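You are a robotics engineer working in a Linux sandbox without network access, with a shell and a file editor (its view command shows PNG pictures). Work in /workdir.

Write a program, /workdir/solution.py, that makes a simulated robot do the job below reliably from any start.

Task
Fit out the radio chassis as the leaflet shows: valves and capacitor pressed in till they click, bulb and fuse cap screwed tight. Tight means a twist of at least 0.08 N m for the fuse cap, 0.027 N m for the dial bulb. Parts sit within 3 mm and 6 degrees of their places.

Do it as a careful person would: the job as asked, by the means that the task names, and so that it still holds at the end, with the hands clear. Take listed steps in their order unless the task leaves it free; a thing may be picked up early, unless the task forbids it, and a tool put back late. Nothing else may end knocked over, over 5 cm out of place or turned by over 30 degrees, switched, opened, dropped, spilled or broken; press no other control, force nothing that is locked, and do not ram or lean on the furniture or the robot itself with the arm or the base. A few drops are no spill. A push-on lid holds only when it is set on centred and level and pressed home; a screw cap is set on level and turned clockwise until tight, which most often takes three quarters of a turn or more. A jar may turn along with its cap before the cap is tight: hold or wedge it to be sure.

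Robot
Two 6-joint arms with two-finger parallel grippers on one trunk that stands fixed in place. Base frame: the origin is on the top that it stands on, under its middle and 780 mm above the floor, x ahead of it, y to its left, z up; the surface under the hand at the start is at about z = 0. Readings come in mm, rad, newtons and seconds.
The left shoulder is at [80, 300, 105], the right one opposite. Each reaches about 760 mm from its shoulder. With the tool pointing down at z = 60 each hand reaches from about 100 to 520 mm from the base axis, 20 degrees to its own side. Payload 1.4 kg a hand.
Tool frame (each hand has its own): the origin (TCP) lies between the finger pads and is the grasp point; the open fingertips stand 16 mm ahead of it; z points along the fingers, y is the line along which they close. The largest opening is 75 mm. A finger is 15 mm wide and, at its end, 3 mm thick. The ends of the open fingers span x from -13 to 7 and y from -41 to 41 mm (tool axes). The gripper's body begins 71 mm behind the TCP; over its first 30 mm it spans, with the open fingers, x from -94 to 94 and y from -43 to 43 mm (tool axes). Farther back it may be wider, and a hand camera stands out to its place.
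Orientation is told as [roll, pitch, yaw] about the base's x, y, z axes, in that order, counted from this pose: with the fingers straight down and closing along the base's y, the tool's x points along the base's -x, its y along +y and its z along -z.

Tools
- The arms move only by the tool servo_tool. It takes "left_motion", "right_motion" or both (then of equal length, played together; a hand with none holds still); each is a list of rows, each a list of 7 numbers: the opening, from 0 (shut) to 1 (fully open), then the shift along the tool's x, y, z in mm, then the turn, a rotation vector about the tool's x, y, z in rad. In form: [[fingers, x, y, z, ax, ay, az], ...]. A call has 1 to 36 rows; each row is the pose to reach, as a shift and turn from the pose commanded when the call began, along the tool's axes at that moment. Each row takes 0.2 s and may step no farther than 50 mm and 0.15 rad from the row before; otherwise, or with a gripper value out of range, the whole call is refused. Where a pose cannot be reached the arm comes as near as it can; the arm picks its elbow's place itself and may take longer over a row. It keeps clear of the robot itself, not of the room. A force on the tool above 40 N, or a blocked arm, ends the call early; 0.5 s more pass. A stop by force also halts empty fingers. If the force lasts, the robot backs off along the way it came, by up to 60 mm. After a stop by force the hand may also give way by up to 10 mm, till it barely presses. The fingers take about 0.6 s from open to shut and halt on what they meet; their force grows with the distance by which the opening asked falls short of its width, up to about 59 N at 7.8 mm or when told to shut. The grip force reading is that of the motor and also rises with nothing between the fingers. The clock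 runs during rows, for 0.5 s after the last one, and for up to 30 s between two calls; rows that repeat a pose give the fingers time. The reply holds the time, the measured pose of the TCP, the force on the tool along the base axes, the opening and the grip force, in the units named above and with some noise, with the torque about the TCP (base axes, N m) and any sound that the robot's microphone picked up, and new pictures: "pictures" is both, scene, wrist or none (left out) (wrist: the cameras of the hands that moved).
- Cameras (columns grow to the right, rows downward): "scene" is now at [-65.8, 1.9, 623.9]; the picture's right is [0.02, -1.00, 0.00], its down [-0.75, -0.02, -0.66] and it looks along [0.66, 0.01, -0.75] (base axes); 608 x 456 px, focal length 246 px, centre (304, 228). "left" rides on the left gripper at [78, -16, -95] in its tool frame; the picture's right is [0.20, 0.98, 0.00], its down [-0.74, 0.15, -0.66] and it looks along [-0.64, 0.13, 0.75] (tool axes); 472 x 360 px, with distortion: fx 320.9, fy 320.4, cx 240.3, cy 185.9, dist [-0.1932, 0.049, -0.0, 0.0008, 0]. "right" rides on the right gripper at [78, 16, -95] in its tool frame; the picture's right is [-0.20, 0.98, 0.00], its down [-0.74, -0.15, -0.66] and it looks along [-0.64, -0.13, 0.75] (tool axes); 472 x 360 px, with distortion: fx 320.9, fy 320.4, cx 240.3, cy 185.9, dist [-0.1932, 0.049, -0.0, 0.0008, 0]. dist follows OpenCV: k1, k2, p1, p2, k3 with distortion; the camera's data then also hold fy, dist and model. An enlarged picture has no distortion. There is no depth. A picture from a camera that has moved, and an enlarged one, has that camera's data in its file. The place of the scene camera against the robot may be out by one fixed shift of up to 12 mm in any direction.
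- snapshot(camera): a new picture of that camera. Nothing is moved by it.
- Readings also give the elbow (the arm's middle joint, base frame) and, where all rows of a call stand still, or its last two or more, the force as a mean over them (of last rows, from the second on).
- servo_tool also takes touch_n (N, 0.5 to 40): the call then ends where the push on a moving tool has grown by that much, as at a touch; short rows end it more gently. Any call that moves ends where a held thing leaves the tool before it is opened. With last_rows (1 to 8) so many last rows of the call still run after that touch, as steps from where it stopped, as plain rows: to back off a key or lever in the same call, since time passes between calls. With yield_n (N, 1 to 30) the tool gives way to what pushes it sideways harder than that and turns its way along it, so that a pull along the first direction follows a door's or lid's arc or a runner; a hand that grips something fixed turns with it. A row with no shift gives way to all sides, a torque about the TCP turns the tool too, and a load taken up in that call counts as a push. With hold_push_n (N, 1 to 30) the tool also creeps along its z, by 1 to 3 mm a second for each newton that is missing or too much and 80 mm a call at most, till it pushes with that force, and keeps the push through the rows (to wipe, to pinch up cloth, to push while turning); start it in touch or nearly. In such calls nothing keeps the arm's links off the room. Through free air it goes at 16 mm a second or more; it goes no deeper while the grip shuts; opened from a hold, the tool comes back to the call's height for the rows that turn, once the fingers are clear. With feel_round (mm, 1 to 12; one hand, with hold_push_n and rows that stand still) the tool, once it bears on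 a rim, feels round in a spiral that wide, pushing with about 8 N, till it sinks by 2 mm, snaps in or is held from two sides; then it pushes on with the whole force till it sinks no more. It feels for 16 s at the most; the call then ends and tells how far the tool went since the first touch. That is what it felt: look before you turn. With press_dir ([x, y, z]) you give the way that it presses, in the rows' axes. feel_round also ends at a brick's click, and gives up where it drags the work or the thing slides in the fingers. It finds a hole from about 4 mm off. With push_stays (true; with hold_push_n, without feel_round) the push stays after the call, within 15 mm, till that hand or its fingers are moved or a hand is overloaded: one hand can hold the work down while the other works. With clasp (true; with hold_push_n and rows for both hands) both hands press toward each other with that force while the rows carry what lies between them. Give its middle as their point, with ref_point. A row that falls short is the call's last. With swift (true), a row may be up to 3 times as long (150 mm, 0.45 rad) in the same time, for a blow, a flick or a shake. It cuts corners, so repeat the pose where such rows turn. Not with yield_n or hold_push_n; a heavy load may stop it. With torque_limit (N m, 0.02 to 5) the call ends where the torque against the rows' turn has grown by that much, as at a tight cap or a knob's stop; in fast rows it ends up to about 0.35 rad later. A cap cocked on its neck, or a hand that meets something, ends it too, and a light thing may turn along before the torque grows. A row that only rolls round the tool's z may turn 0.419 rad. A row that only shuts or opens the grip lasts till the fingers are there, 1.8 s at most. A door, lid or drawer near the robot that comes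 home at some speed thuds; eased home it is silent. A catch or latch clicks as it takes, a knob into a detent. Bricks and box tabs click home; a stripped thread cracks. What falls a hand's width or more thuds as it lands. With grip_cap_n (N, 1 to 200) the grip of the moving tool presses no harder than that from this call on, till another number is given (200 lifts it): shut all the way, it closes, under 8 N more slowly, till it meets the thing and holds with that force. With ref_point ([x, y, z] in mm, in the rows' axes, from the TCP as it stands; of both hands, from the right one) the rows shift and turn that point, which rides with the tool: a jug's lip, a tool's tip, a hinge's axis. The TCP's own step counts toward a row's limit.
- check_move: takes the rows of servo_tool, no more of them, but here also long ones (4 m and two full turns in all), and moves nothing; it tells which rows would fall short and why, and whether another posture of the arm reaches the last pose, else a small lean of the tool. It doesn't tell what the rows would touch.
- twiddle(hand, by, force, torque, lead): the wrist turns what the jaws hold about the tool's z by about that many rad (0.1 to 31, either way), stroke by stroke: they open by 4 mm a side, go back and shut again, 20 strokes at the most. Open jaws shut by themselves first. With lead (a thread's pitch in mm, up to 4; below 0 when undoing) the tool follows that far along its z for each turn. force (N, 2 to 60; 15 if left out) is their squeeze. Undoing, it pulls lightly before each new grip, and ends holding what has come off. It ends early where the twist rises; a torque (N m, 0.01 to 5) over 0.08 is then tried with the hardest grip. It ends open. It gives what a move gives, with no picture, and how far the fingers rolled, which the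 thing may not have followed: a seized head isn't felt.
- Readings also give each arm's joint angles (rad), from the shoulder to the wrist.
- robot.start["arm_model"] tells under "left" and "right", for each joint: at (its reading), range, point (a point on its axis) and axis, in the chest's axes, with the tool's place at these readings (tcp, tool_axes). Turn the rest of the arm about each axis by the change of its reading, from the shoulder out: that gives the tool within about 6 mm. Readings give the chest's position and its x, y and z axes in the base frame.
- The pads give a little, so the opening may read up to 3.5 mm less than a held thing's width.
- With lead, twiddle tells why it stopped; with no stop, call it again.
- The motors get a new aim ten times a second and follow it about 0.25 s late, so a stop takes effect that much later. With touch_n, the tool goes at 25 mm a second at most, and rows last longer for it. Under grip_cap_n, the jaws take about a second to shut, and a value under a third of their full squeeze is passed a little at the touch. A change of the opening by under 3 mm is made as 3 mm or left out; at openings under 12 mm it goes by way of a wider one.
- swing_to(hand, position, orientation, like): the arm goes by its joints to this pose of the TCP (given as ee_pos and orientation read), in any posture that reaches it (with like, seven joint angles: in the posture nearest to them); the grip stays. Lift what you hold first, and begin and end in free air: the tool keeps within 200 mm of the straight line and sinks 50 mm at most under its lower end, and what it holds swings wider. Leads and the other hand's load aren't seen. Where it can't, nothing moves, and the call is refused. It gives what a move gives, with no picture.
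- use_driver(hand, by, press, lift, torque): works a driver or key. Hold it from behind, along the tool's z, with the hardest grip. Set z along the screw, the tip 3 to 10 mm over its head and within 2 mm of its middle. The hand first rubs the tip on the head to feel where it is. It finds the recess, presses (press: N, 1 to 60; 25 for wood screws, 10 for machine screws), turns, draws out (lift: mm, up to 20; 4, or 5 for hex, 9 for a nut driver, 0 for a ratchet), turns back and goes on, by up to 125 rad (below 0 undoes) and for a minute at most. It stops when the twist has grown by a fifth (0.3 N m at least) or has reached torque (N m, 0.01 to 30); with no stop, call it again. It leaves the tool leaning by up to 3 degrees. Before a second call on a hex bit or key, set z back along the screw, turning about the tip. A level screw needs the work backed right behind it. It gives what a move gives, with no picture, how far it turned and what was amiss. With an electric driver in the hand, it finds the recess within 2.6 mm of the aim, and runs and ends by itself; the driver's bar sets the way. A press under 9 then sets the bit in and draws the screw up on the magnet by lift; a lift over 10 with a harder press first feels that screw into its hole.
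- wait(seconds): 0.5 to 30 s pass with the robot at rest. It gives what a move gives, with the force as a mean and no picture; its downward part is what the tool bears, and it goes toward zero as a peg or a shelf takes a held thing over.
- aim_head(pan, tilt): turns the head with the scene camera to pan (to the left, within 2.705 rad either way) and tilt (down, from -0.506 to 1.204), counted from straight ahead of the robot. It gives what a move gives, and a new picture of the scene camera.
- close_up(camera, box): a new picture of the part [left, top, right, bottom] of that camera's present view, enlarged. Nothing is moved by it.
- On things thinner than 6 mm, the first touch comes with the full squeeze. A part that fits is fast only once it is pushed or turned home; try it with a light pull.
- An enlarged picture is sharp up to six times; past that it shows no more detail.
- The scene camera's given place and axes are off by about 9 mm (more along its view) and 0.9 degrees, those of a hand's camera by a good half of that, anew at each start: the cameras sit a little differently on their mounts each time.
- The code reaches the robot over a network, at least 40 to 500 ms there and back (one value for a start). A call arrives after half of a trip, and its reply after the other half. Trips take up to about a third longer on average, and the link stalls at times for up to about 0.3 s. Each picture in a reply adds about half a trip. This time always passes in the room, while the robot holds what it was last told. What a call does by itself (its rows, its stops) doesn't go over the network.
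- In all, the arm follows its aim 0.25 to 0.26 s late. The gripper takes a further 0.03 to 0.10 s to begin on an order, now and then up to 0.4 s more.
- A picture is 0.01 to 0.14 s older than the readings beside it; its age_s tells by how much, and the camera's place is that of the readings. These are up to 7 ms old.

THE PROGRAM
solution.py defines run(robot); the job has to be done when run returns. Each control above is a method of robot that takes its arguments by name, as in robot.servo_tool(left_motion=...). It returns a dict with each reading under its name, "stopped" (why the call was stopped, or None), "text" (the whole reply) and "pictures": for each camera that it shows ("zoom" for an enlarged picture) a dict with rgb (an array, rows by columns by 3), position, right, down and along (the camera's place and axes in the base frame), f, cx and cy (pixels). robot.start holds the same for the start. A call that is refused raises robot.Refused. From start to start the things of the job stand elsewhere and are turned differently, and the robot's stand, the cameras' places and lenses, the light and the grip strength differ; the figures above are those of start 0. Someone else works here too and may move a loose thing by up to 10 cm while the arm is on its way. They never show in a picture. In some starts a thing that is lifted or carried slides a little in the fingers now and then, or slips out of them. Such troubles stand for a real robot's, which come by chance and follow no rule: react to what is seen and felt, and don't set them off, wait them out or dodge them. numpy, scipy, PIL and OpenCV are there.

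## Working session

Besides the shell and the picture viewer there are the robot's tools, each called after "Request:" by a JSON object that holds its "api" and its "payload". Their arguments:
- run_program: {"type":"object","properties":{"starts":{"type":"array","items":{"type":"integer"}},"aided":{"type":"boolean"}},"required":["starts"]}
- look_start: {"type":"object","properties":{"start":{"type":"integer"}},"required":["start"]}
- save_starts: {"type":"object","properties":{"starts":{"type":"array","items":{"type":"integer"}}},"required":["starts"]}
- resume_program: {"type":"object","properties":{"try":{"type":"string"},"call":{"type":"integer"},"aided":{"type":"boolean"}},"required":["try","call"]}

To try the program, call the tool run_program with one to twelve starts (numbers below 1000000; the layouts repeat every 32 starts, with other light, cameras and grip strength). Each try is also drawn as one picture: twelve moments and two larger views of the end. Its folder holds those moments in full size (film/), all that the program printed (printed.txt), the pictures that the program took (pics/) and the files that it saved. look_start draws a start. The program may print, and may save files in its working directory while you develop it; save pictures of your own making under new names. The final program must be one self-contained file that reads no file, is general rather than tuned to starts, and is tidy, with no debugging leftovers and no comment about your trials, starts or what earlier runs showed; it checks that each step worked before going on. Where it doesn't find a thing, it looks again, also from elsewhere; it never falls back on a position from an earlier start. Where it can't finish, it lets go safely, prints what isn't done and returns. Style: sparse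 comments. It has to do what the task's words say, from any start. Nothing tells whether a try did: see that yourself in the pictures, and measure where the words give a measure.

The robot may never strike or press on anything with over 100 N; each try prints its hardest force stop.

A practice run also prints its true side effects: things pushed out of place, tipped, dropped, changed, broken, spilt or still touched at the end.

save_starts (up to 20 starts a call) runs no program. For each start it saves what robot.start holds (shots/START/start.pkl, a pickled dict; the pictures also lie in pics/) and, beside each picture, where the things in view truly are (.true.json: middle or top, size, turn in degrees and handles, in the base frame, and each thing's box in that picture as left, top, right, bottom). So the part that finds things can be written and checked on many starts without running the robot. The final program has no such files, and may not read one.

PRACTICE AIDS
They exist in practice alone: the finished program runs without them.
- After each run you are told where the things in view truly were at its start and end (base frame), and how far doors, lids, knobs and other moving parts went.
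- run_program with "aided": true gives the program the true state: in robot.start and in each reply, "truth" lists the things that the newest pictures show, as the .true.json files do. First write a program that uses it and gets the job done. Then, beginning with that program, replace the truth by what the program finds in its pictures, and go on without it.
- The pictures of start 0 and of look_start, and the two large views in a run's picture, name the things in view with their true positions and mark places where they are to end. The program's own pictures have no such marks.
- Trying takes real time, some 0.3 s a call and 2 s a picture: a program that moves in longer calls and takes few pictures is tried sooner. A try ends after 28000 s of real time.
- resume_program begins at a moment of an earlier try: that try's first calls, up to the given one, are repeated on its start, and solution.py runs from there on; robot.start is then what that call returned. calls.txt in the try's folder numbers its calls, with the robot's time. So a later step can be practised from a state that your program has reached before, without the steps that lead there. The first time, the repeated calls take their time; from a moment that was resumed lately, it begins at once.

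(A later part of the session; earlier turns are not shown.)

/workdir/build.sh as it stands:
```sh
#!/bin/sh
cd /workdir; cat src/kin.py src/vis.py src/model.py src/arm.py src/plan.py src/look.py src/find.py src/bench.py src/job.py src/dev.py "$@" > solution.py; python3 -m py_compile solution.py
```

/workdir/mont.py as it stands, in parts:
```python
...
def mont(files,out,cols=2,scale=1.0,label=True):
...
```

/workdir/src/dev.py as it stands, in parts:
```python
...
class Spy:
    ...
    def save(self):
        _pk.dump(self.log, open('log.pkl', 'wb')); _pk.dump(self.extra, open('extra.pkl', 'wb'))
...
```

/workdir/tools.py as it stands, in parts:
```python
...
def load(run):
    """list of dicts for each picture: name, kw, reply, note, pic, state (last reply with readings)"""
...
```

View /workdir/runs/027_start21/film.png

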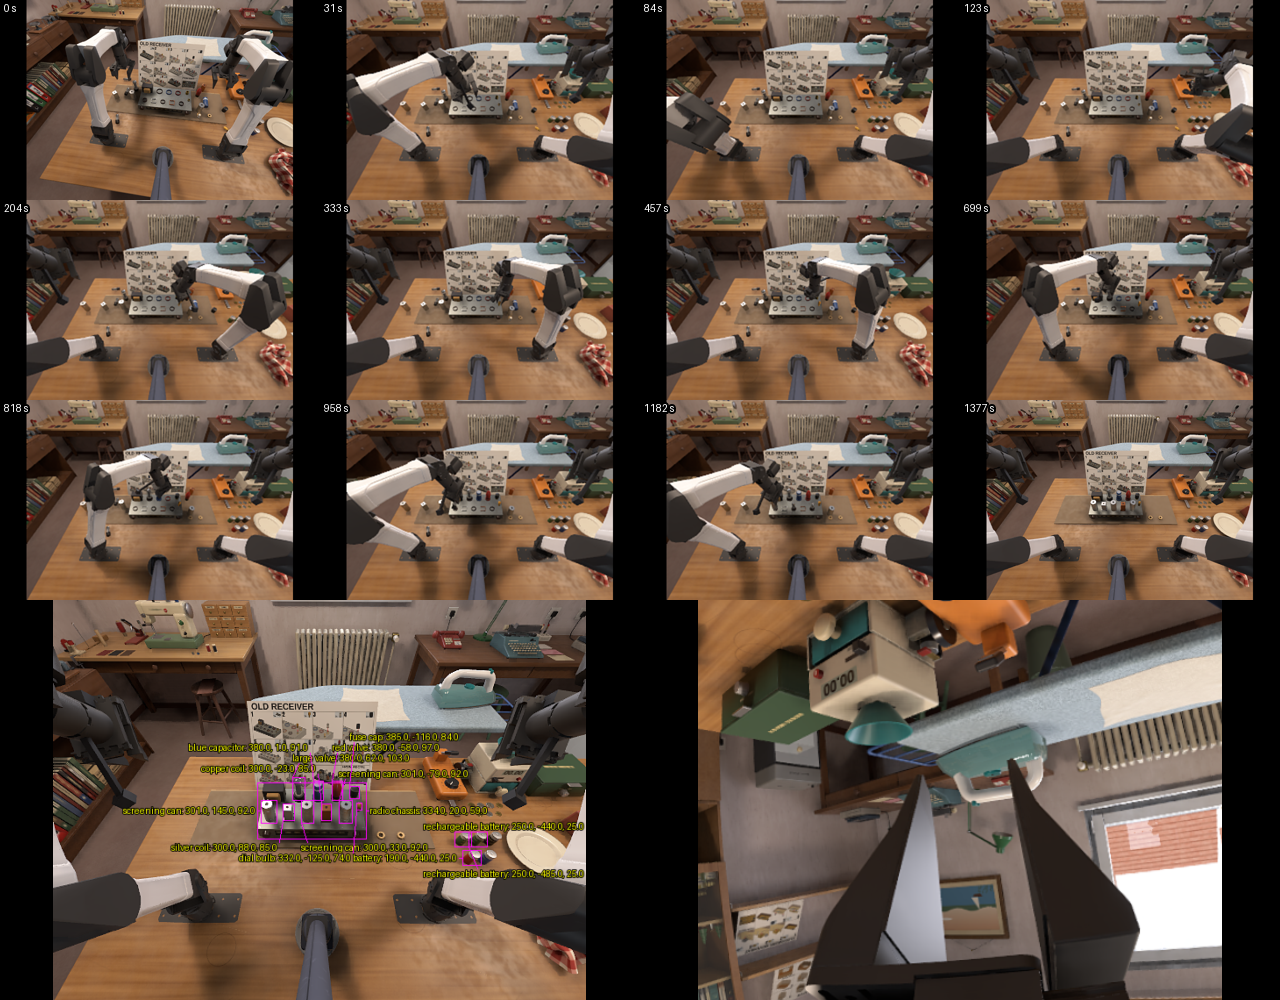

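```bash
cd /workdir && ls runs/027_start21/pics | head -8; ls runs/027_start21/pics | tail -6; ./py -c "
from PIL import Image
import glob
print(Image.open(glob.glob('runs/027_start21/film/11*')[0]).size)
for f in sorted(glob.glob('runs/027_start21/pics/*.png'))[:8]: print(f, Image.open(f).size)
"; cat mont.py
```

```text
000_left.json
000_left.png
000_right.json
000_right.png
000_scene.json
000_scene.png
004_scene.json
004_scene.png
898_zoom.json
898_zoom.png
899_zoom.json
899_zoom.png
900_zoom.json
900_zoom.png
(640, 400)
runs/027_start21/pics/000_left.png (472, 360)
runs/027_start21/pics/000_right.png (472, 360)
runs/027_start21/pics/000_scene.png (608, 456)
runs/027_start21/pics/004_scene.png (608, 456)
runs/027_start21/pics/005_zoom.png (608, 456)
runs/027_start21/pics/006_zoom.png (608, 456)
runs/027_start21/pics/007_zoom.png (608, 456)
runs/027_start21/pics/010_zoom.png (472, 357)
import sys
from PIL import Image, ImageDraw
def mont(files,out,cols=2,scale=1.0,label=True):
    ims=[Image.open(f).convert('RGB') if isinstance(f,str) else Image.fromarray(f) for f in files]
    ims=[i.resize((int(i.width*scale),int(i.height*scale)),Image.LANCZOS) for i in ims]
    w=max(i.width for i in ims);h=max(i.height for i in ims)
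    rows=(len(ims)+cols-1)//cols
    M=Image.new('RGB',(w*cols,h*rows))
    for k,i in enumerate(ims):
        M.paste(i,((k%cols)*w,(k//cols)*h))
        if label and isinstance(files[k],str): ImageDraw.Draw(M).text(((k%cols)*w+3,(k//cols)*h+3),files[k][-32:],fill=(0,255,0))
    M.save(out)
if __name__=='__main__':
    mont(sys.argv[4:],sys.argv[1],int(sys.argv[2]),float(sys.argv[3]))
```

```bash
cd /workdir && cat > t28.py <<'EOF'
# rectified leaflet from the hand views of each run
import sys,glob,json,cv2,numpy as np,re
from PIL import Image, ImageDraw
from mont import mont
def leaflet(run):
    best=None
    txt=None
    for f in sorted(glob.glob('runs/%s/pics/*_zoom.png'%run))[:70]:
        j=json.load(open(f[:-4]+'.json')); im=cv2.imread(f)[...,::-1]
        R=np.array([j['right'],j['down'],j['along']]); p=np.array(j['position'])
        cx,cy=CH[run]
        u,v=np.meshgrid(np.linspace(215,-215,640),np.linspace(335,0,480))
        P=np.stack([cx+6+117+v*np.sin(.63),cy+u,v*np.cos(.63)],-1)
        Pc=(P-p)@R.T; uv=np.array([j['cx'],j['cy']])+j['f']*Pc[...,:2]/np.maximum(Pc[...,2:],1)
        ok=(uv[...,0]>0)&(uv[...,0]<im.shape[1])&(uv[...,1]>0)&(uv[...,1]<im.shape[0])
        s=ok.mean()**3*j['f']/np.median(Pc[...,2])
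        if best is None or s>best[0]: best=(s,cv2.remap(im,uv.astype(np.float32),None,cv2.INTER_CUBIC))
    return best[1]
CH={}
for a in sys.argv[2:]:
    run,cx,cy=a.split(','); CH[run]=(float(cx),float(cy))
ims=[]
for run in CH:
    im=Image.fromarray(leaflet(run)); ImageDraw.Draw(im).text((3,3),run,fill=(0,255,0)); ims.append(np.array(im))
mont(ims,sys.argv[1],3,0.8)
EOF
./py t28.py tmp/leaf.png 026_start128,384,20 027_start16,384,-80 027_start17,384,20 027_start18,384,-80 027_start19,384,-80 027_start20,384,-80 027_start21,334,20 027_start22,384,20 027_start23,384,-80
./py mont.py tmp/ends.png 4 0.62 $(for d in runs/027_start*; do ls $d/pics/*_zoom.png | sort -t/ -k4 -n | tail -1; done)
```

```text
(no output)
```

View /workdir/tmp/leaf.png

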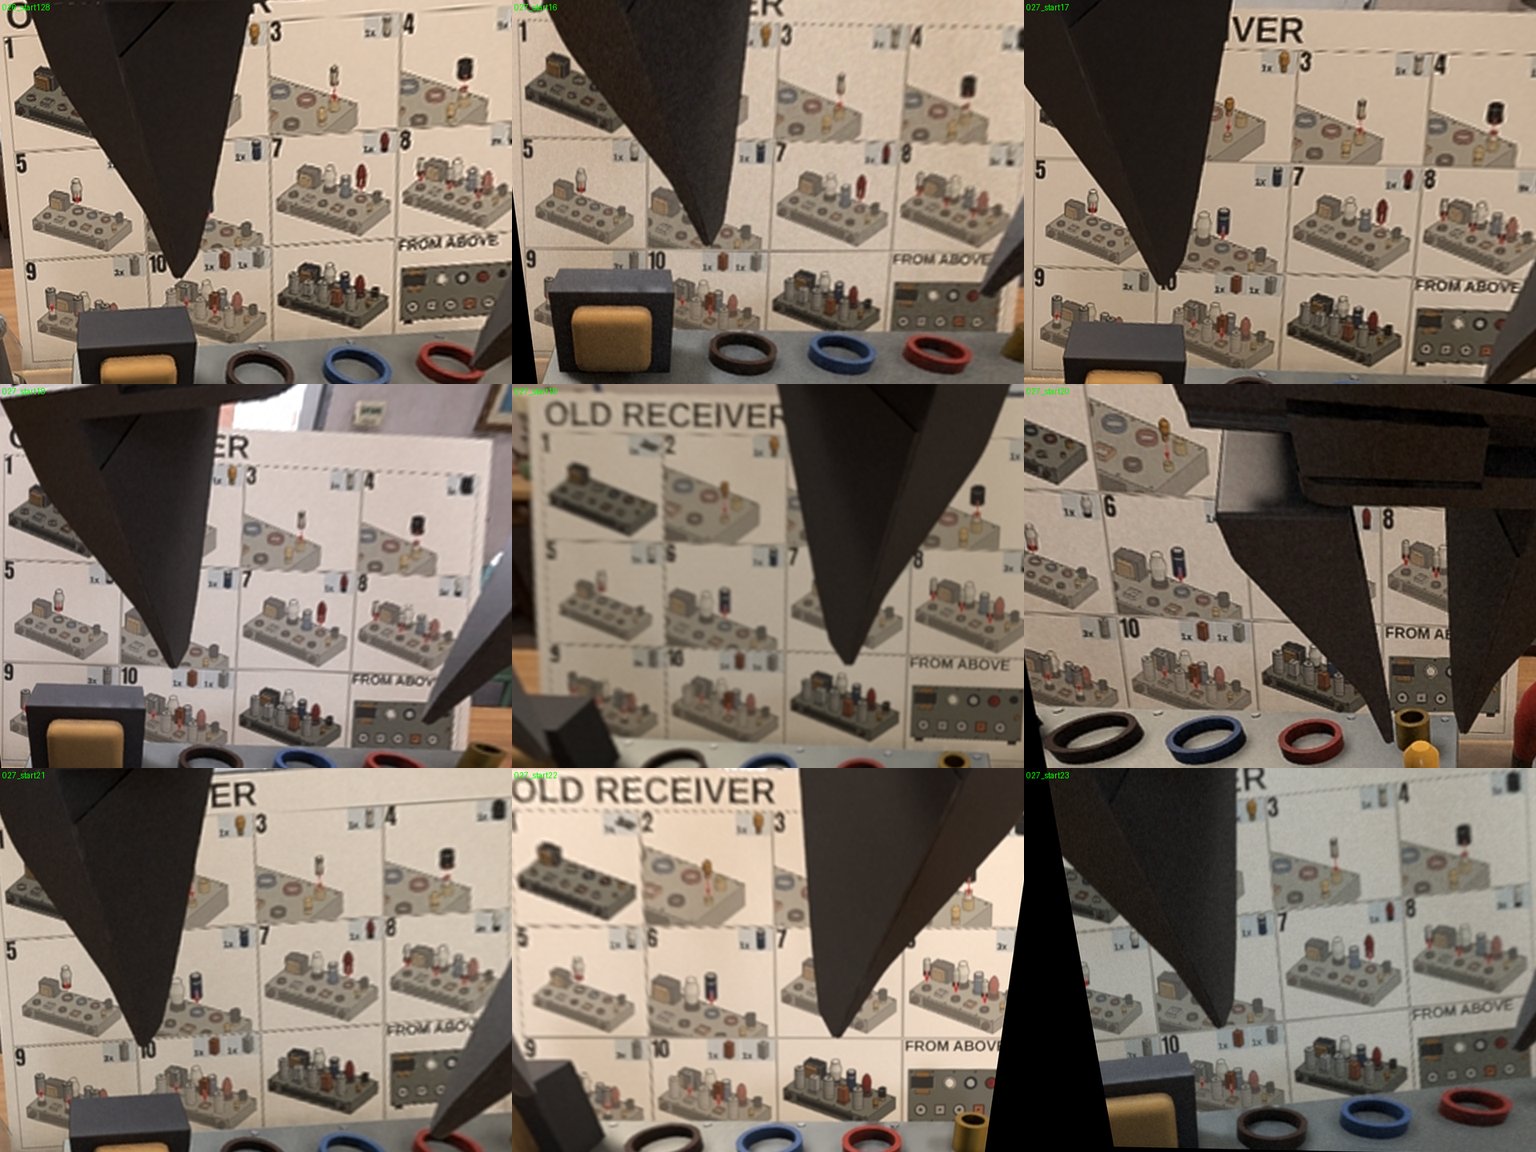

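View /workdir/tmp/ends.png

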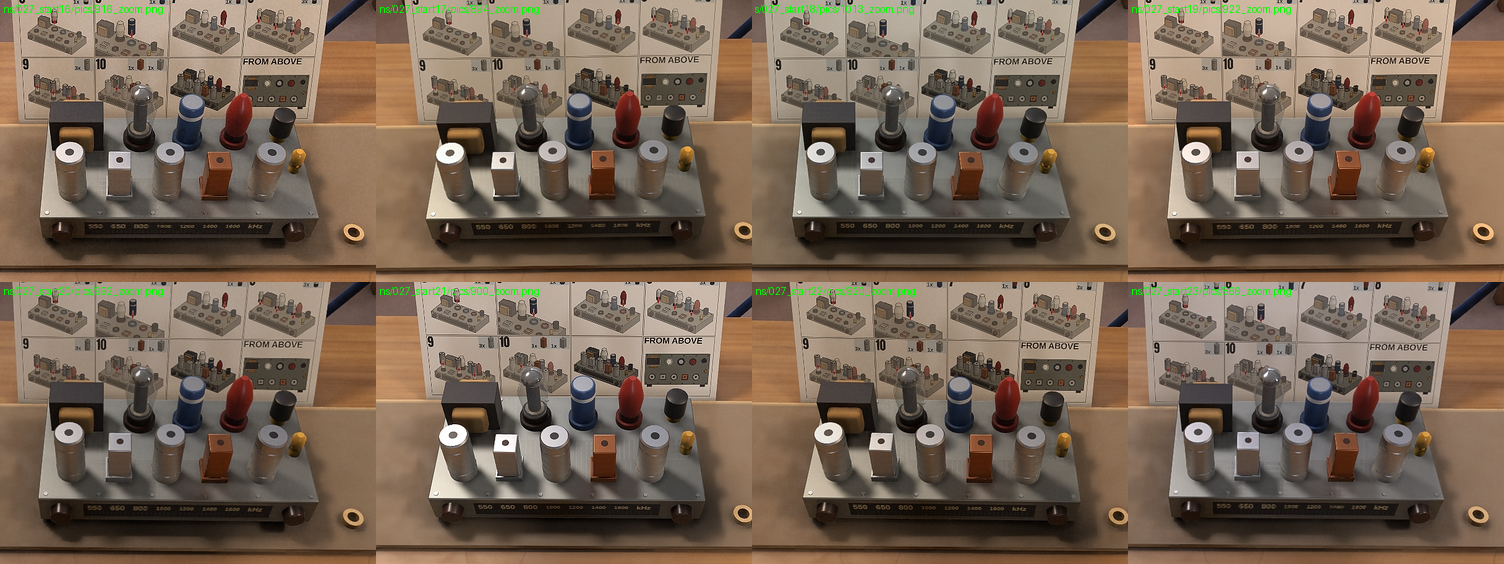

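Request:
{"api": "run_program", "payload": {"starts": [24,25,26,27,28,29,30,31], "aided": false}}

```text
start 24: the program ran to its end; ended at 1723 s after 838 calls; force stops 0; side effects: none; picture: runs/028_start24/film.png
truly, at the start (base frame, mm): radio chassis middle [384.0, -80.0, 59.0], turned -90.0 degrees; screening can middle [390.0, 135.0, 44.0], turned -90.0 degrees; screening can middle [221.0, 271.0, 35.0], turned 104.0 degrees; screening can middle [402.0, -283.0, 44.0], turned -163.0 degrees; silver coil middle [299.0, 185.0, 37.0], turned -87.0 degrees; copper coil middle [479.0, -356.0, 37.0], turned -151.0 degrees; fuse cartridge middle [315.0, -295.0, 27.0], turned -90.0 degrees; small valve middle [290.0, 134.0, 20.0], turned 117.0 degrees; small valve middle [458.0, 276.0, 20.0], turned -99.0 degrees; small valve middle [381.0, 341.0, 11.0], turned 76.0 degrees; large valve middle [465.0, 135.0, 55.0], turned -90.0 degrees; red valve middle [465.0, -295.0, 49.0], turned -90.0 degrees; blue capacitor middle [230.0, -398.0, 15.0], turned 36.0 degrees; fuse cap middle [390.0, -451.0, 24.0], turned 4.0 degrees; dial bulb middle [429.0, -425.0, 17.0], turned -27.0 degrees; radio board middle [390.0, -80.0, 9.0], turned -90.0 degrees
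truly, at the end (base frame, mm): radio chassis middle [384.0, -80.0, 59.0], turned -90.0 degrees; screening can middle [351.0, 45.0, 92.0], turned -87.0 degrees; screening can middle [351.0, -179.0, 92.0], turned 63.0 degrees; screening can middle [350.0, -67.0, 92.0], turned -128.0 degrees; silver coil middle [351.0, -11.0, 85.0], turned -91.0 degrees; copper coil middle [350.0, -123.0, 85.0], turned 179.0 degrees; small valve middle [351.0, 45.0, 88.0], turned 63.0 degrees; small valve middle [350.0, -67.0, 88.0], turned -4.0 degrees; large valve middle [430.0, -37.0, 103.0], turned -105.0 degrees; red valve middle [430.0, -157.0, 97.0], turned -76.0 degrees; blue capacitor middle [430.0, -98.0, 91.0], turned 69.0 degrees; fuse cap middle [435.0, -215.0, 84.0], turned 24.0 degrees; dial bulb middle [382.0, -225.0, 74.0], turned -112.0 degrees; battery middle [240.0, -540.0, 25.0], turned -48.0 degrees; rechargeable battery middle [300.0, -540.0, 25.0], turned -71.0 degrees; battery middle [240.0, -585.0, 25.0], turned 161.0 degrees
truly, parts that move: number wheel turns from 0 (shut) to 270 (open) degrees: 0 at the start, 0 to 0 on the way, 0 at the end; coin counter switch slides from 0 (shut) to 25 (open) mm: 0 at the start, 0 to 0 on the way, 0 at the end
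All 14 parts are fitted.

start 25: the program ran to its end; ended at 1533 s after 920 calls; force stops 0; side effects: none; picture: runs/028_start25/film.png
truly, at the start (base frame, mm): radio chassis middle [384.0, -80.0, 59.0], turned -90.0 degrees; screening can middle [390.0, 135.0, 44.0], turned -90.0 degrees; screening can middle [448.0, 336.0, 17.0], turned -5.0 degrees; screening can middle [365.0, -293.0, 44.0], turned -89.0 degrees; silver coil middle [283.0, 338.0, 13.0], turned 96.0 degrees; copper coil middle [237.0, -363.0, 28.0], turned -132.0 degrees; fuse cartridge middle [315.0, -295.0, 27.0], turned -90.0 degrees; small valve middle [329.0, 113.0, 20.0], turned -170.0 degrees; small valve middle [490.0, 283.0, 20.0], turned -124.0 degrees; small valve middle [279.0, 235.0, 19.0], turned 57.0 degrees; large valve middle [465.0, 135.0, 55.0], turned -90.0 degrees; red valve middle [465.0, -295.0, 49.0], turned -90.0 degrees; blue capacitor middle [406.0, -424.0, 24.0], turned 55.0 degrees; fuse cap middle [337.0, -449.0, 24.0], turned -70.0 degrees; radio board middle [390.0, -80.0, 9.0], turned -90.0 degrees; radio leaflet middle [605.0, -80.0, 133.0], turned -90.0 degrees
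truly, at the end (base frame, mm): radio chassis middle [384.0, -80.0, 59.0], turned -90.0 degrees; screening can middle [351.0, 46.0, 92.0], turned -131.0 degrees; screening can middle [351.0, -179.0, 92.0], turned -98.0 degrees; screening can middle [351.0, -66.0, 92.0], turned -57.0 degrees; silver coil middle [351.0, -11.0, 85.0], turned 179.0 degrees; copper coil middle [351.0, -122.0, 85.0], turned -90.0 degrees; small valve middle [351.0, 45.0, 88.0], turned 64.0 degrees; large valve middle [431.0, -37.0, 103.0], turned -110.0 degrees; red valve middle [430.0, -157.0, 97.0], turned -71.0 degrees; blue capacitor middle [431.0, -98.0, 91.0], turned -15.0 degrees; fuse cap middle [435.0, -215.0, 84.0], turned -29.0 degrees; dial bulb middle [382.0, -225.0, 74.0], turned -135.0 degrees; battery middle [240.0, -540.0, 25.0], turned -48.0 degrees; rechargeable battery middle [300.0, -540.0, 25.0], turned -71.0 degrees; battery middle [240.0, -585.0, 25.0], turned 161.0 degrees; rechargeable battery middle [300.0, -585.0, 25.0], turned -180.0 degrees
truly, parts that move: number wheel turns from 0 (shut) to 270 (open) degrees: 0 at the start, 0 to 0 on the way, 0 at the end; coin counter switch slides from 0 (shut) to 25 (open) mm: 0 at the start, 0 to 0 on the way, 0 at the end
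Setback with the capacitor: the right arm was stopped: stopped in row 5 (right hand): the held thing left the tool; the commanded pose is now the measured one
All 14 parts are fitted.

start 26: the program ran to its end; ended at 1969 s after 890 calls; force stops 0; side effects: none; picture: runs/028_start26/film.png
truly, at the start (base frame, mm): radio chassis middle [384.0, -80.0, 59.0], turned -90.0 degrees; screening can middle [393.0, 118.0, 44.0], turned -132.0 degrees; screening can middle [419.0, 358.0, 17.0], turned 1.0 degrees; screening can middle [390.0, -295.0, 44.0], turned -90.0 degrees; silver coil middle [270.0, 327.0, 28.0], turned -11.0 degrees; copper coil middle [451.0, -357.0, 37.0], turned 8.0 degrees; fuse cartridge middle [315.0, -295.0, 27.0], turned -90.0 degrees; small valve middle [304.0, 109.0, 20.0], turned -125.0 degrees; small valve middle [227.0, 354.0, 11.0], turned -43.0 degrees; small valve middle [576.0, 178.0, 11.0], turned 179.0 degrees; large valve middle [457.0, 126.0, 28.0], turned -134.0 degrees; red valve middle [465.0, -295.0, 49.0], turned -90.0 degrees; blue capacitor middle [486.0, -427.0, 24.0], turned -115.0 degrees; fuse cap middle [242.0, -430.0, 13.0], turned -82.0 degrees; dial bulb middle [221.0, -399.0, 8.0], turned -117.0 degrees; battery middle [240.0, -540.0, 25.0], turned -48.0 degrees
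truly, at the end (base frame, mm): radio chassis middle [384.0, -79.0, 59.0], turned -90.0 degrees; screening can middle [351.0, 45.0, 92.0], turned -111.0 degrees; screening can middle [350.0, -178.0, 92.0], turned 81.0 degrees; screening can middle [350.0, -67.0, 92.0], turned -57.0 degrees; silver coil middle [351.0, -11.0, 85.0], turned -91.0 degrees; copper coil middle [351.0, -123.0, 85.0], turned 0.0 degrees; small valve middle [350.0, -178.0, 88.0], turned -16.0 degrees; large valve middle [430.0, -36.0, 103.0], turned -47.0 degrees; red valve middle [430.0, -156.0, 97.0], turned -81.0 degrees; blue capacitor middle [430.0, -97.0, 91.0], turned 63.0 degrees; fuse cap middle [435.0, -215.0, 84.0], turned 152.0 degrees; dial bulb middle [382.0, -224.0, 74.0], turned 103.0 degrees; rechargeable battery middle [300.0, -540.0, 25.0], turned -71.0 degrees; battery middle [240.0, -540.0, 25.0], turned -48.0 degrees; rechargeable battery middle [300.0, -585.0, 25.0], turned -180.0 degrees; battery middle [240.0, -585.0, 25.0], turned 161.0 degrees
truly, parts that move: number wheel turns from 0 (shut) to 270 (open) degrees: 0 at the start, 0 to 0 on the way, 0 at the end; coin counter switch slides from 0 (shut) to 25 (open) mm: 0 at the start, 0 to 0 on the way, 0 at the end
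All 14 parts are fitted.

start 27: the program ran to its end; ended at 1625 s after 879 calls; force stops 0; side effects: none; picture: runs/028_start27/film.png
truly, at the start (base frame, mm): radio chassis middle [384.0, -80.0, 59.0], turned -90.0 degrees; screening can middle [390.0, 135.0, 44.0], turned -90.0 degrees; screening can middle [196.0, 313.0, 35.0], turned 56.0 degrees; screening can middle [390.0, -295.0, 44.0], turned -90.0 degrees; silver coil middle [351.0, 206.0, 37.0], turned -20.0 degrees; copper coil middle [419.0, -378.0, 37.0], turned 25.0 degrees; fuse cartridge middle [315.0, -295.0, 27.0], turned -90.0 degrees; small valve middle [321.0, 124.0, 20.0], turned -52.0 degrees; small valve middle [436.0, 322.0, 11.0], turned 93.0 degrees; small valve middle [223.0, 292.0, 11.0], turned 123.0 degrees; large valve middle [465.0, 135.0, 55.0], turned -90.0 degrees; red valve middle [439.0, -301.0, 24.0], turned -149.0 degrees; blue capacitor middle [493.0, -421.0, 24.0], turned 87.0 degrees; radio board middle [390.0, -80.0, 9.0], turned -90.0 degrees; radio leaflet middle [605.0, -80.0, 133.0], turned -90.0 degrees; number wheel middle [505.0, -570.0, 52.0], turned to 0.0 degrees (shut 0.0, open 270.0)
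truly, at the end (base frame, mm): radio chassis middle [384.0, -80.0, 59.0], turned -90.0 degrees; screening can middle [351.0, -67.0, 92.0], turned -121.0 degrees; screening can middle [350.0, -179.0, 92.0], turned -41.0 degrees; screening can middle [351.0, 45.0, 92.0], turned -1.0 degrees; silver coil middle [351.0, -11.0, 85.0], turned -1.0 degrees; copper coil middle [351.0, -123.0, 85.0], turned 0.0 degrees; small valve middle [351.0, 45.0, 88.0], turned 119.0 degrees; large valve middle [431.0, -37.0, 103.0], turned -105.0 degrees; red valve middle [430.0, -157.0, 97.0], turned -52.0 degrees; blue capacitor middle [431.0, -98.0, 91.0], turned -5.0 degrees; fuse cap middle [435.0, -215.0, 84.0], turned 73.0 degrees; dial bulb middle [382.0, -225.0, 74.0], turned 68.0 degrees; rechargeable battery middle [300.0, -540.0, 25.0], turned -71.0 degrees; battery middle [240.0, -540.0, 25.0], turned -48.0 degrees; rechargeable battery middle [300.0, -585.0, 25.0], turned -180.0 degrees; battery middle [240.0, -585.0, 25.0], turned 161.0 degrees
truly, parts that move: number wheel turns from 0 (shut) to 270 (open) degrees: 0 at the start, 0 to 0 on the way, 0 at the end; coin counter switch slides from 0 (shut) to 25 (open) mm: 0 at the start, 0 to 0 on the way, 0 at the end
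Setback with the bulb: the bulb is not where it was
All 14 parts are fitted.

start 28: the program ran to its end; ended at 2226 s after 1098 calls; force stops 0; side effects: none; picture: runs/028_start28/film.png
truly, at the start (base frame, mm): radio chassis middle [383.0, -80.0, 59.0], turned -90.0 degrees; screening can middle [390.0, 135.0, 44.0], turned -90.0 degrees; screening can middle [545.0, 178.0, 17.0], turned -94.0 degrees; screening can middle [398.0, -283.0, 44.0], turned 167.0 degrees; silver coil middle [402.0, 347.0, 13.0], turned 142.0 degrees; copper coil middle [345.0, -363.0, 37.0], turned 148.0 degrees; fuse cartridge middle [297.0, -278.0, 27.0], turned 136.0 degrees; small valve middle [220.0, 84.0, 11.0], turned 37.0 degrees; small valve middle [356.0, 248.0, 20.0], turned 2.0 degrees; small valve middle [338.0, 356.0, 11.0], turned 102.0 degrees; large valve middle [452.0, 123.0, 28.0], turned -81.0 degrees; red valve middle [465.0, -295.0, 49.0], turned -90.0 degrees; blue capacitor middle [502.0, -433.0, 24.0], turned -138.0 degrees; dial bulb middle [421.0, -450.0, 17.0], turned 45.0 degrees; radio board middle [390.0, -80.0, 9.0], turned -90.0 degrees; rechargeable battery middle [300.0, -540.0, 25.0], turned -71.0 degrees
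truly, at the end (base frame, mm): radio chassis middle [384.0, -80.0, 59.0], turned -90.0 degrees; screening can middle [350.0, 45.0, 92.0], turned -122.0 degrees; screening can middle [349.0, -178.0, 92.0], turned 30.0 degrees; screening can middle [350.0, -66.0, 92.0], turned 165.0 degrees; silver coil middle [351.0, -11.0, 85.0], turned 90.0 degrees; copper coil middle [350.0, -122.0, 85.0], turned 179.0 degrees; small valve middle [350.0, -67.0, 88.0], turned -85.0 degrees; small valve middle [350.0, -179.0, 88.0], turned -96.0 degrees; large valve middle [430.0, -37.0, 103.0], turned -26.0 degrees; red valve middle [430.0, -157.0, 97.0], turned -75.0 degrees; blue capacitor middle [430.0, -98.0, 91.0], turned 67.0 degrees; fuse cap middle [435.0, -215.0, 84.0], turned 125.0 degrees; dial bulb middle [382.0, -225.0, 74.0], turned 103.0 degrees; battery middle [240.0, -540.0, 25.0], turned -48.0 degrees; rechargeable battery middle [300.0, -540.0, 25.0], turned -71.0 degrees; battery middle [240.0, -585.0, 25.0], turned 161.0 degrees
truly, parts that move: number wheel turns from 0 (shut) to 270 (open) degrees: 0 at the start, 0 to 0 on the way, 0 at the end; coin counter switch slides from 0 (shut) to 25 (open) mm: 0 at the start, 0 to 0 on the way, 0 at the end
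Setback with the capacitor: the right arm was stopped: stopped in row 15 (right hand): the held thing left the tool; the commanded pose is now the measured one
Setback with the capacitor: the capacitor is not where it was
All 14 parts are fitted.

start 29: the program ran to its end; ended at 1482 s after 879 calls; force stops 0; side effects: none; picture: runs/028_start29/film.png
truly, at the start (base frame, mm): radio chassis middle [384.0, -80.0, 59.0], turned -90.0 degrees; screening can middle [390.0, 135.0, 44.0], turned -90.0 degrees; screening can middle [444.0, 361.0, 35.0], turned 142.0 degrees; screening can middle [390.0, -295.0, 44.0], turned -90.0 degrees; silver coil middle [451.0, 234.0, 37.0], turned -178.0 degrees; fuse cartridge middle [315.0, -295.0, 27.0], turned -90.0 degrees; small valve middle [298.0, 126.0, 20.0], turned 106.0 degrees; small valve middle [373.0, 341.0, 11.0], turned -8.0 degrees; small valve middle [353.0, 310.0, 16.0], turned -1.0 degrees; large valve middle [465.0, 135.0, 55.0], turned -90.0 degrees; red valve middle [444.0, -293.0, 24.0], turned 163.0 degrees; blue capacitor middle [476.0, -452.0, 24.0], turned -154.0 degrees; dial bulb middle [417.0, -421.0, 17.0], turned -176.0 degrees; radio board middle [390.0, -80.0, 9.0], turned -90.0 degrees; rechargeable battery middle [300.0, -540.0, 25.0], turned -71.0 degrees; radio leaflet middle [605.0, -80.0, 133.0], turned -90.0 degrees
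truly, at the end (base frame, mm): radio chassis middle [384.0, -80.0, 59.0], turned -90.0 degrees; screening can middle [350.0, -179.0, 92.0], turned -107.0 degrees; screening can middle [351.0, 44.0, 92.0], turned 95.0 degrees; screening can middle [350.0, -67.0, 92.0], turned -67.0 degrees; silver coil middle [351.0, -11.0, 85.0], turned 180.0 degrees; copper coil middle [350.0, -123.0, 85.0], turned 0.0 degrees; small valve middle [350.0, -179.0, 88.0], turned -60.0 degrees; small valve middle [350.0, -67.0, 88.0], turned 107.0 degrees; large valve middle [430.0, -37.0, 103.0], turned -118.0 degrees; red valve middle [430.0, -157.0, 97.0], turned -41.0 degrees; blue capacitor middle [430.0, -98.0, 91.0], turned 50.0 degrees; fuse cap middle [435.0, -215.0, 84.0], turned -29.0 degrees; dial bulb middle [382.0, -225.0, 74.0], turned -148.0 degrees; rechargeable battery middle [300.0, -540.0, 25.0], turned -71.0 degrees; battery middle [240.0, -540.0, 25.0], turned -48.0 degrees; rechargeable battery middle [300.0, -585.0, 25.0], turned -180.0 degrees
truly, parts that move: number wheel turns from 0 (shut) to 270 (open) degrees: 0 at the start, 0 to 0 on the way, 0 at the end; coin counter switch slides from 0 (shut) to 25 (open) mm: 0 at the start, 0 to 0 on the way, 0 at the end
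All 14 parts are fitted.

start 30: the program ran to its end; ended at 1486 s after 883 calls; force stops 0; side effects: none; picture: runs/028_start30/film.png
truly, at the start (base frame, mm): radio chassis middle [384.0, 70.0, 59.0], turned -90.0 degrees; screening can middle [390.0, 285.0, 44.0], turned -90.0 degrees; screening can middle [276.0, 352.0, 44.0], turned -18.0 degrees; screening can middle [390.0, -145.0, 44.0], turned -90.0 degrees; silver coil middle [413.0, 413.0, 37.0], turned 82.0 degrees; copper coil middle [525.0, -199.0, 28.0], turned -150.0 degrees; fuse cartridge middle [315.0, -145.0, 27.0], turned -90.0 degrees; small valve middle [261.0, 276.0, 11.0], turned -173.0 degrees; small valve middle [388.0, 503.0, 11.0], turned -135.0 degrees; small valve middle [213.0, 494.0, 11.0], turned 118.0 degrees; large valve middle [465.0, 285.0, 55.0], turned -90.0 degrees; red valve middle [465.0, -145.0, 49.0], turned -90.0 degrees; blue capacitor middle [449.0, -238.0, 24.0], turned 134.0 degrees; fuse cap middle [308.0, -303.0, 24.0], turned 100.0 degrees; dial bulb middle [451.0, -319.0, 8.0], turned -166.0 degrees; rechargeable battery middle [300.0, -390.0, 25.0], turned -71.0 degrees
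truly, at the end (base frame, mm): radio chassis middle [384.0, 70.0, 59.0], turned -90.0 degrees; screening can middle [350.0, 195.0, 92.0], turned -96.0 degrees; screening can middle [351.0, 83.0, 92.0], turned -55.0 degrees; screening can middle [350.0, -29.0, 92.0], turned -68.0 degrees; silver coil middle [350.0, 139.0, 85.0], turned 89.0 degrees; copper coil middle [350.0, 27.0, 85.0], turned 180.0 degrees; small valve middle [350.0, 195.0, 88.0], turned 37.0 degrees; large valve middle [430.0, 113.0, 103.0], turned -109.0 degrees; red valve middle [430.0, -7.0, 97.0], turned -94.0 degrees; blue capacitor middle [430.0, 52.0, 91.0], turned 31.0 degrees; fuse cap middle [435.0, -65.0, 84.0], turned 110.0 degrees; dial bulb middle [382.0, -75.0, 74.0], turned 77.0 degrees; rechargeable battery middle [300.0, -390.0, 25.0], turned -71.0 degrees; battery middle [240.0, -390.0, 25.0], turned -48.0 degrees; rechargeable battery middle [300.0, -435.0, 25.0], turned -180.0 degrees; battery middle [240.0, -435.0, 25.0], turned 161.0 degrees
truly, parts that move: number wheel turns from 0 (shut) to 270 (open) degrees: 0 at the start, 0 to 0 on the way, 0 at the end; coin counter switch slides from 0 (shut) to 25 (open) mm: 0 at the start, 0 to 0 on the way, 0 at the end; embosser lever turns from 0 (shut) to 35 (open) degrees: -0 at the start, -0 to -0 on the way, -0 at the end
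Setback with the bulb: the bulb cannot be got at
All 14 parts are fitted.

start 31: the program ran to its end; ended at 1358 s after 784 calls; force stops 0; side effects: none; picture: runs/028_start31/film.png
truly, at the start (base frame, mm): radio chassis middle [384.0, 70.0, 59.0], turned -90.0 degrees; screening can middle [390.0, 285.0, 44.0], turned -90.0 degrees; screening can middle [458.0, 410.0, 44.0], turned -147.0 degrees; screening can middle [390.0, -145.0, 44.0], turned -90.0 degrees; silver coil middle [492.0, 505.0, 28.0], turned 115.0 degrees; copper coil middle [280.0, -200.0, 37.0], turned 88.0 degrees; fuse cartridge middle [266.0, -132.0, 18.0], turned 118.0 degrees; small valve middle [315.0, 285.0, 40.0], turned -90.0 degrees; small valve middle [186.0, 285.0, 11.0], turned -147.0 degrees; large valve middle [465.0, 285.0, 55.0], turned -90.0 degrees; red valve middle [465.0, -145.0, 49.0], turned -90.0 degrees; blue capacitor middle [475.0, -261.0, 24.0], turned -12.0 degrees; fuse cap middle [327.0, -295.0, 24.0], turned -144.0 degrees; dial bulb middle [396.0, -301.0, 17.0], turned 172.0 degrees; rechargeable battery middle [300.0, -390.0, 25.0], turned -71.0 degrees; number wheel middle [505.0, -420.0, 52.0], turned to 0.0 degrees (shut 0.0, open 270.0)
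truly, at the end (base frame, mm): radio chassis middle [384.0, 70.0, 59.0], turned -90.0 degrees; screening can middle [351.0, 195.0, 92.0], turned -106.0 degrees; screening can middle [351.0, 84.0, 92.0], turned 163.0 degrees; screening can middle [350.0, -28.0, 92.0], turned -65.0 degrees; silver coil middle [351.0, 139.0, 85.0], turned 90.0 degrees; copper coil middle [351.0, 27.0, 85.0], turned 89.0 degrees; large valve middle [430.0, 113.0, 103.0], turned -113.0 degrees; red valve middle [430.0, -7.0, 97.0], turned -101.0 degrees; blue capacitor middle [430.0, 52.0, 91.0], turned 73.0 degrees; fuse cap middle [435.0, -65.0, 84.0], turned -110.0 degrees; dial bulb middle [382.0, -75.0, 74.0], turned -143.0 degrees; battery middle [240.0, -390.0, 25.0], turned -48.0 degrees; rechargeable battery middle [300.0, -390.0, 25.0], turned -71.0 degrees; battery middle [240.0, -435.0, 25.0], turned 161.0 degrees; rechargeable battery middle [300.0, -435.0, 25.0], turned -180.0 degrees; battery middle [300.0, -480.0, 25.0], turned -157.0 degrees
truly, parts that move: number wheel turns from 0 (shut) to 270 (open) degrees: 0 at the start, 0 to 0 on the way, 0 at the end; coin counter switch slides from 0 (shut) to 25 (open) mm: 0 at the start, 0 to 0 on the way, 0 at the end
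All 14 parts are fitted.
```

```bash
cd /workdir && md5sum solution.py runs/027_start16/solution.py runs/028_start31/solution.py && ./py mont.py tmp/ends2.png 4 0.62 $(for d in runs/028_start*; do ls $d/pics/*_zoom.png | sort -t/ -k4 -n | tail -1; done) && ./py t28.py tmp/leaf2.png 028_start24,384,-80 028_start25,384,-80 028_start26,384,-80 028_start27,384,-80 028_start28,384,-80 028_start29,384,-80 028_start30,384,70 028_start31,384,70 && ./py -c "
from PIL import Image
im=Image.open('tmp/leaf2.png'); im.resize((im.width*3//4,im.height*3//4),Image.LANCZOS).save('tmp/leaf2s.png')"; cat runs/02[78]*/printed.txt | sort | uniq -c
```

```text
6164dd4802f7567fe57fb372b0be2d2f  solution.py
6164dd4802f7567fe57fb372b0be2d2f  runs/027_start16/solution.py
6164dd4802f7567fe57fb372b0be2d2f  runs/028_start31/solution.py
     16 All 14 parts are fitted.
      1 Setback with the bulb: the bulb cannot be got at
      1 Setback with the bulb: the bulb is not where it was
      1 Setback with the capacitor: the capacitor is not where it was
      1 Setback with the capacitor: the right arm was stopped: stopped in row 15 (right hand): the held thing left the tool; the commanded pose is now the measured one
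      1 Setback with the capacitor: the right arm was stopped: stopped in row 5 (right hand): the held thing left the tool; the commanded pose is now the measured one
      1 Setback with the fuse: the fuse is not where it was
      1 Setback with the screening can: the left arm does not get there
```

View /workdir/tmp/ends2.png

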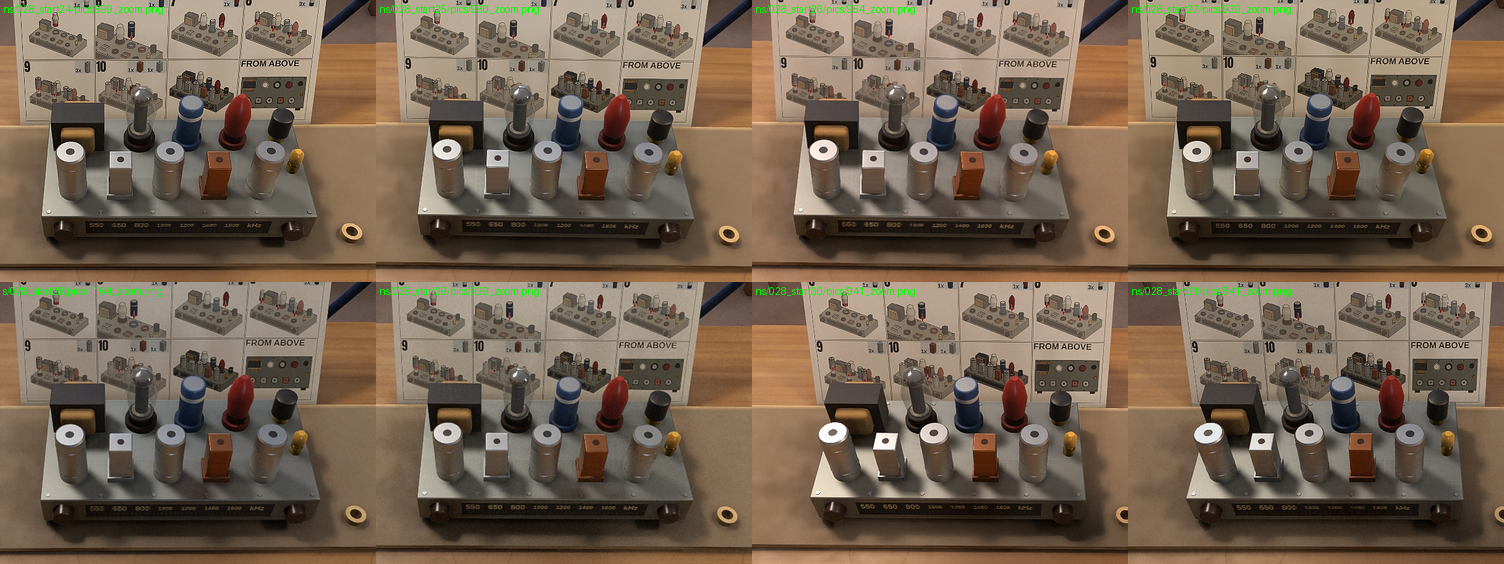

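View /workdir/tmp/leaf2s.png

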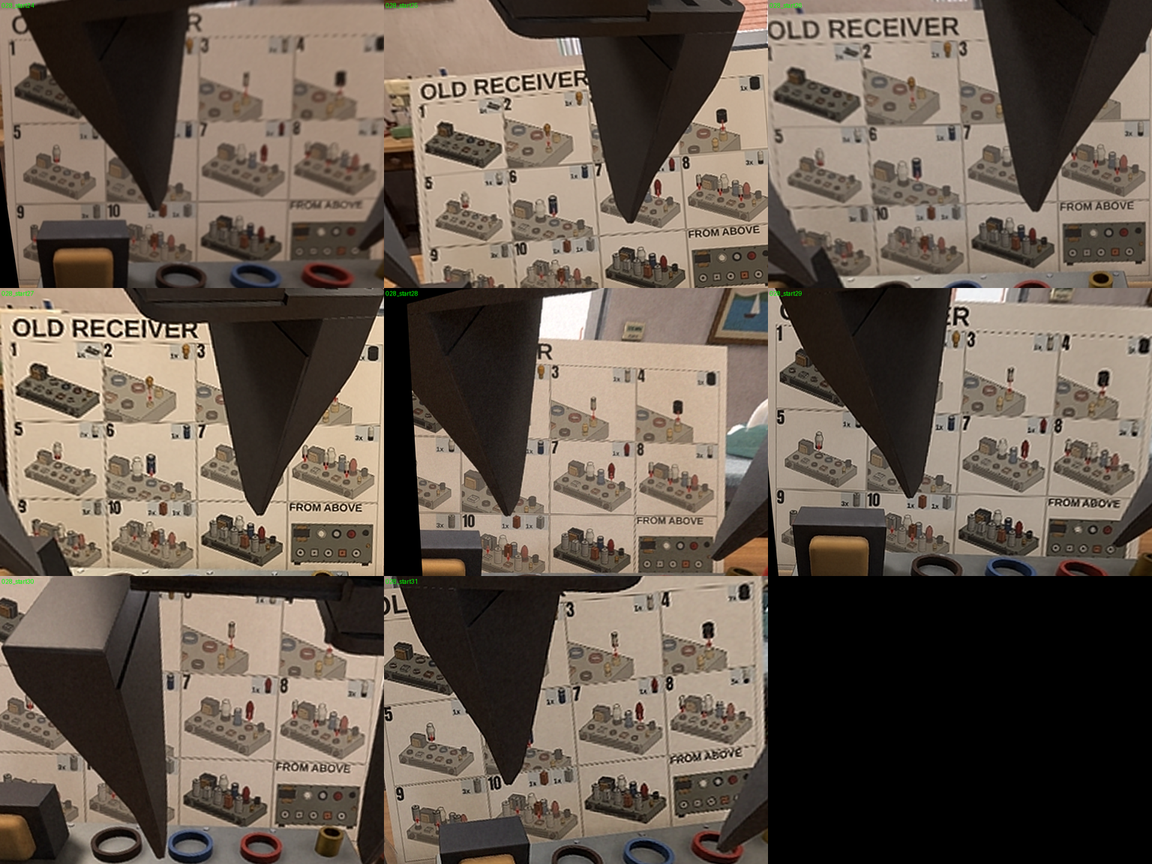

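```bash
cd /workdir && cp -r src src_v12 && ./build.sh && cat tmp/steps tmp/resume tmp/limit tmp/calls; wc -l solution.py
```

```text
7000
300
2232 solution.py
```

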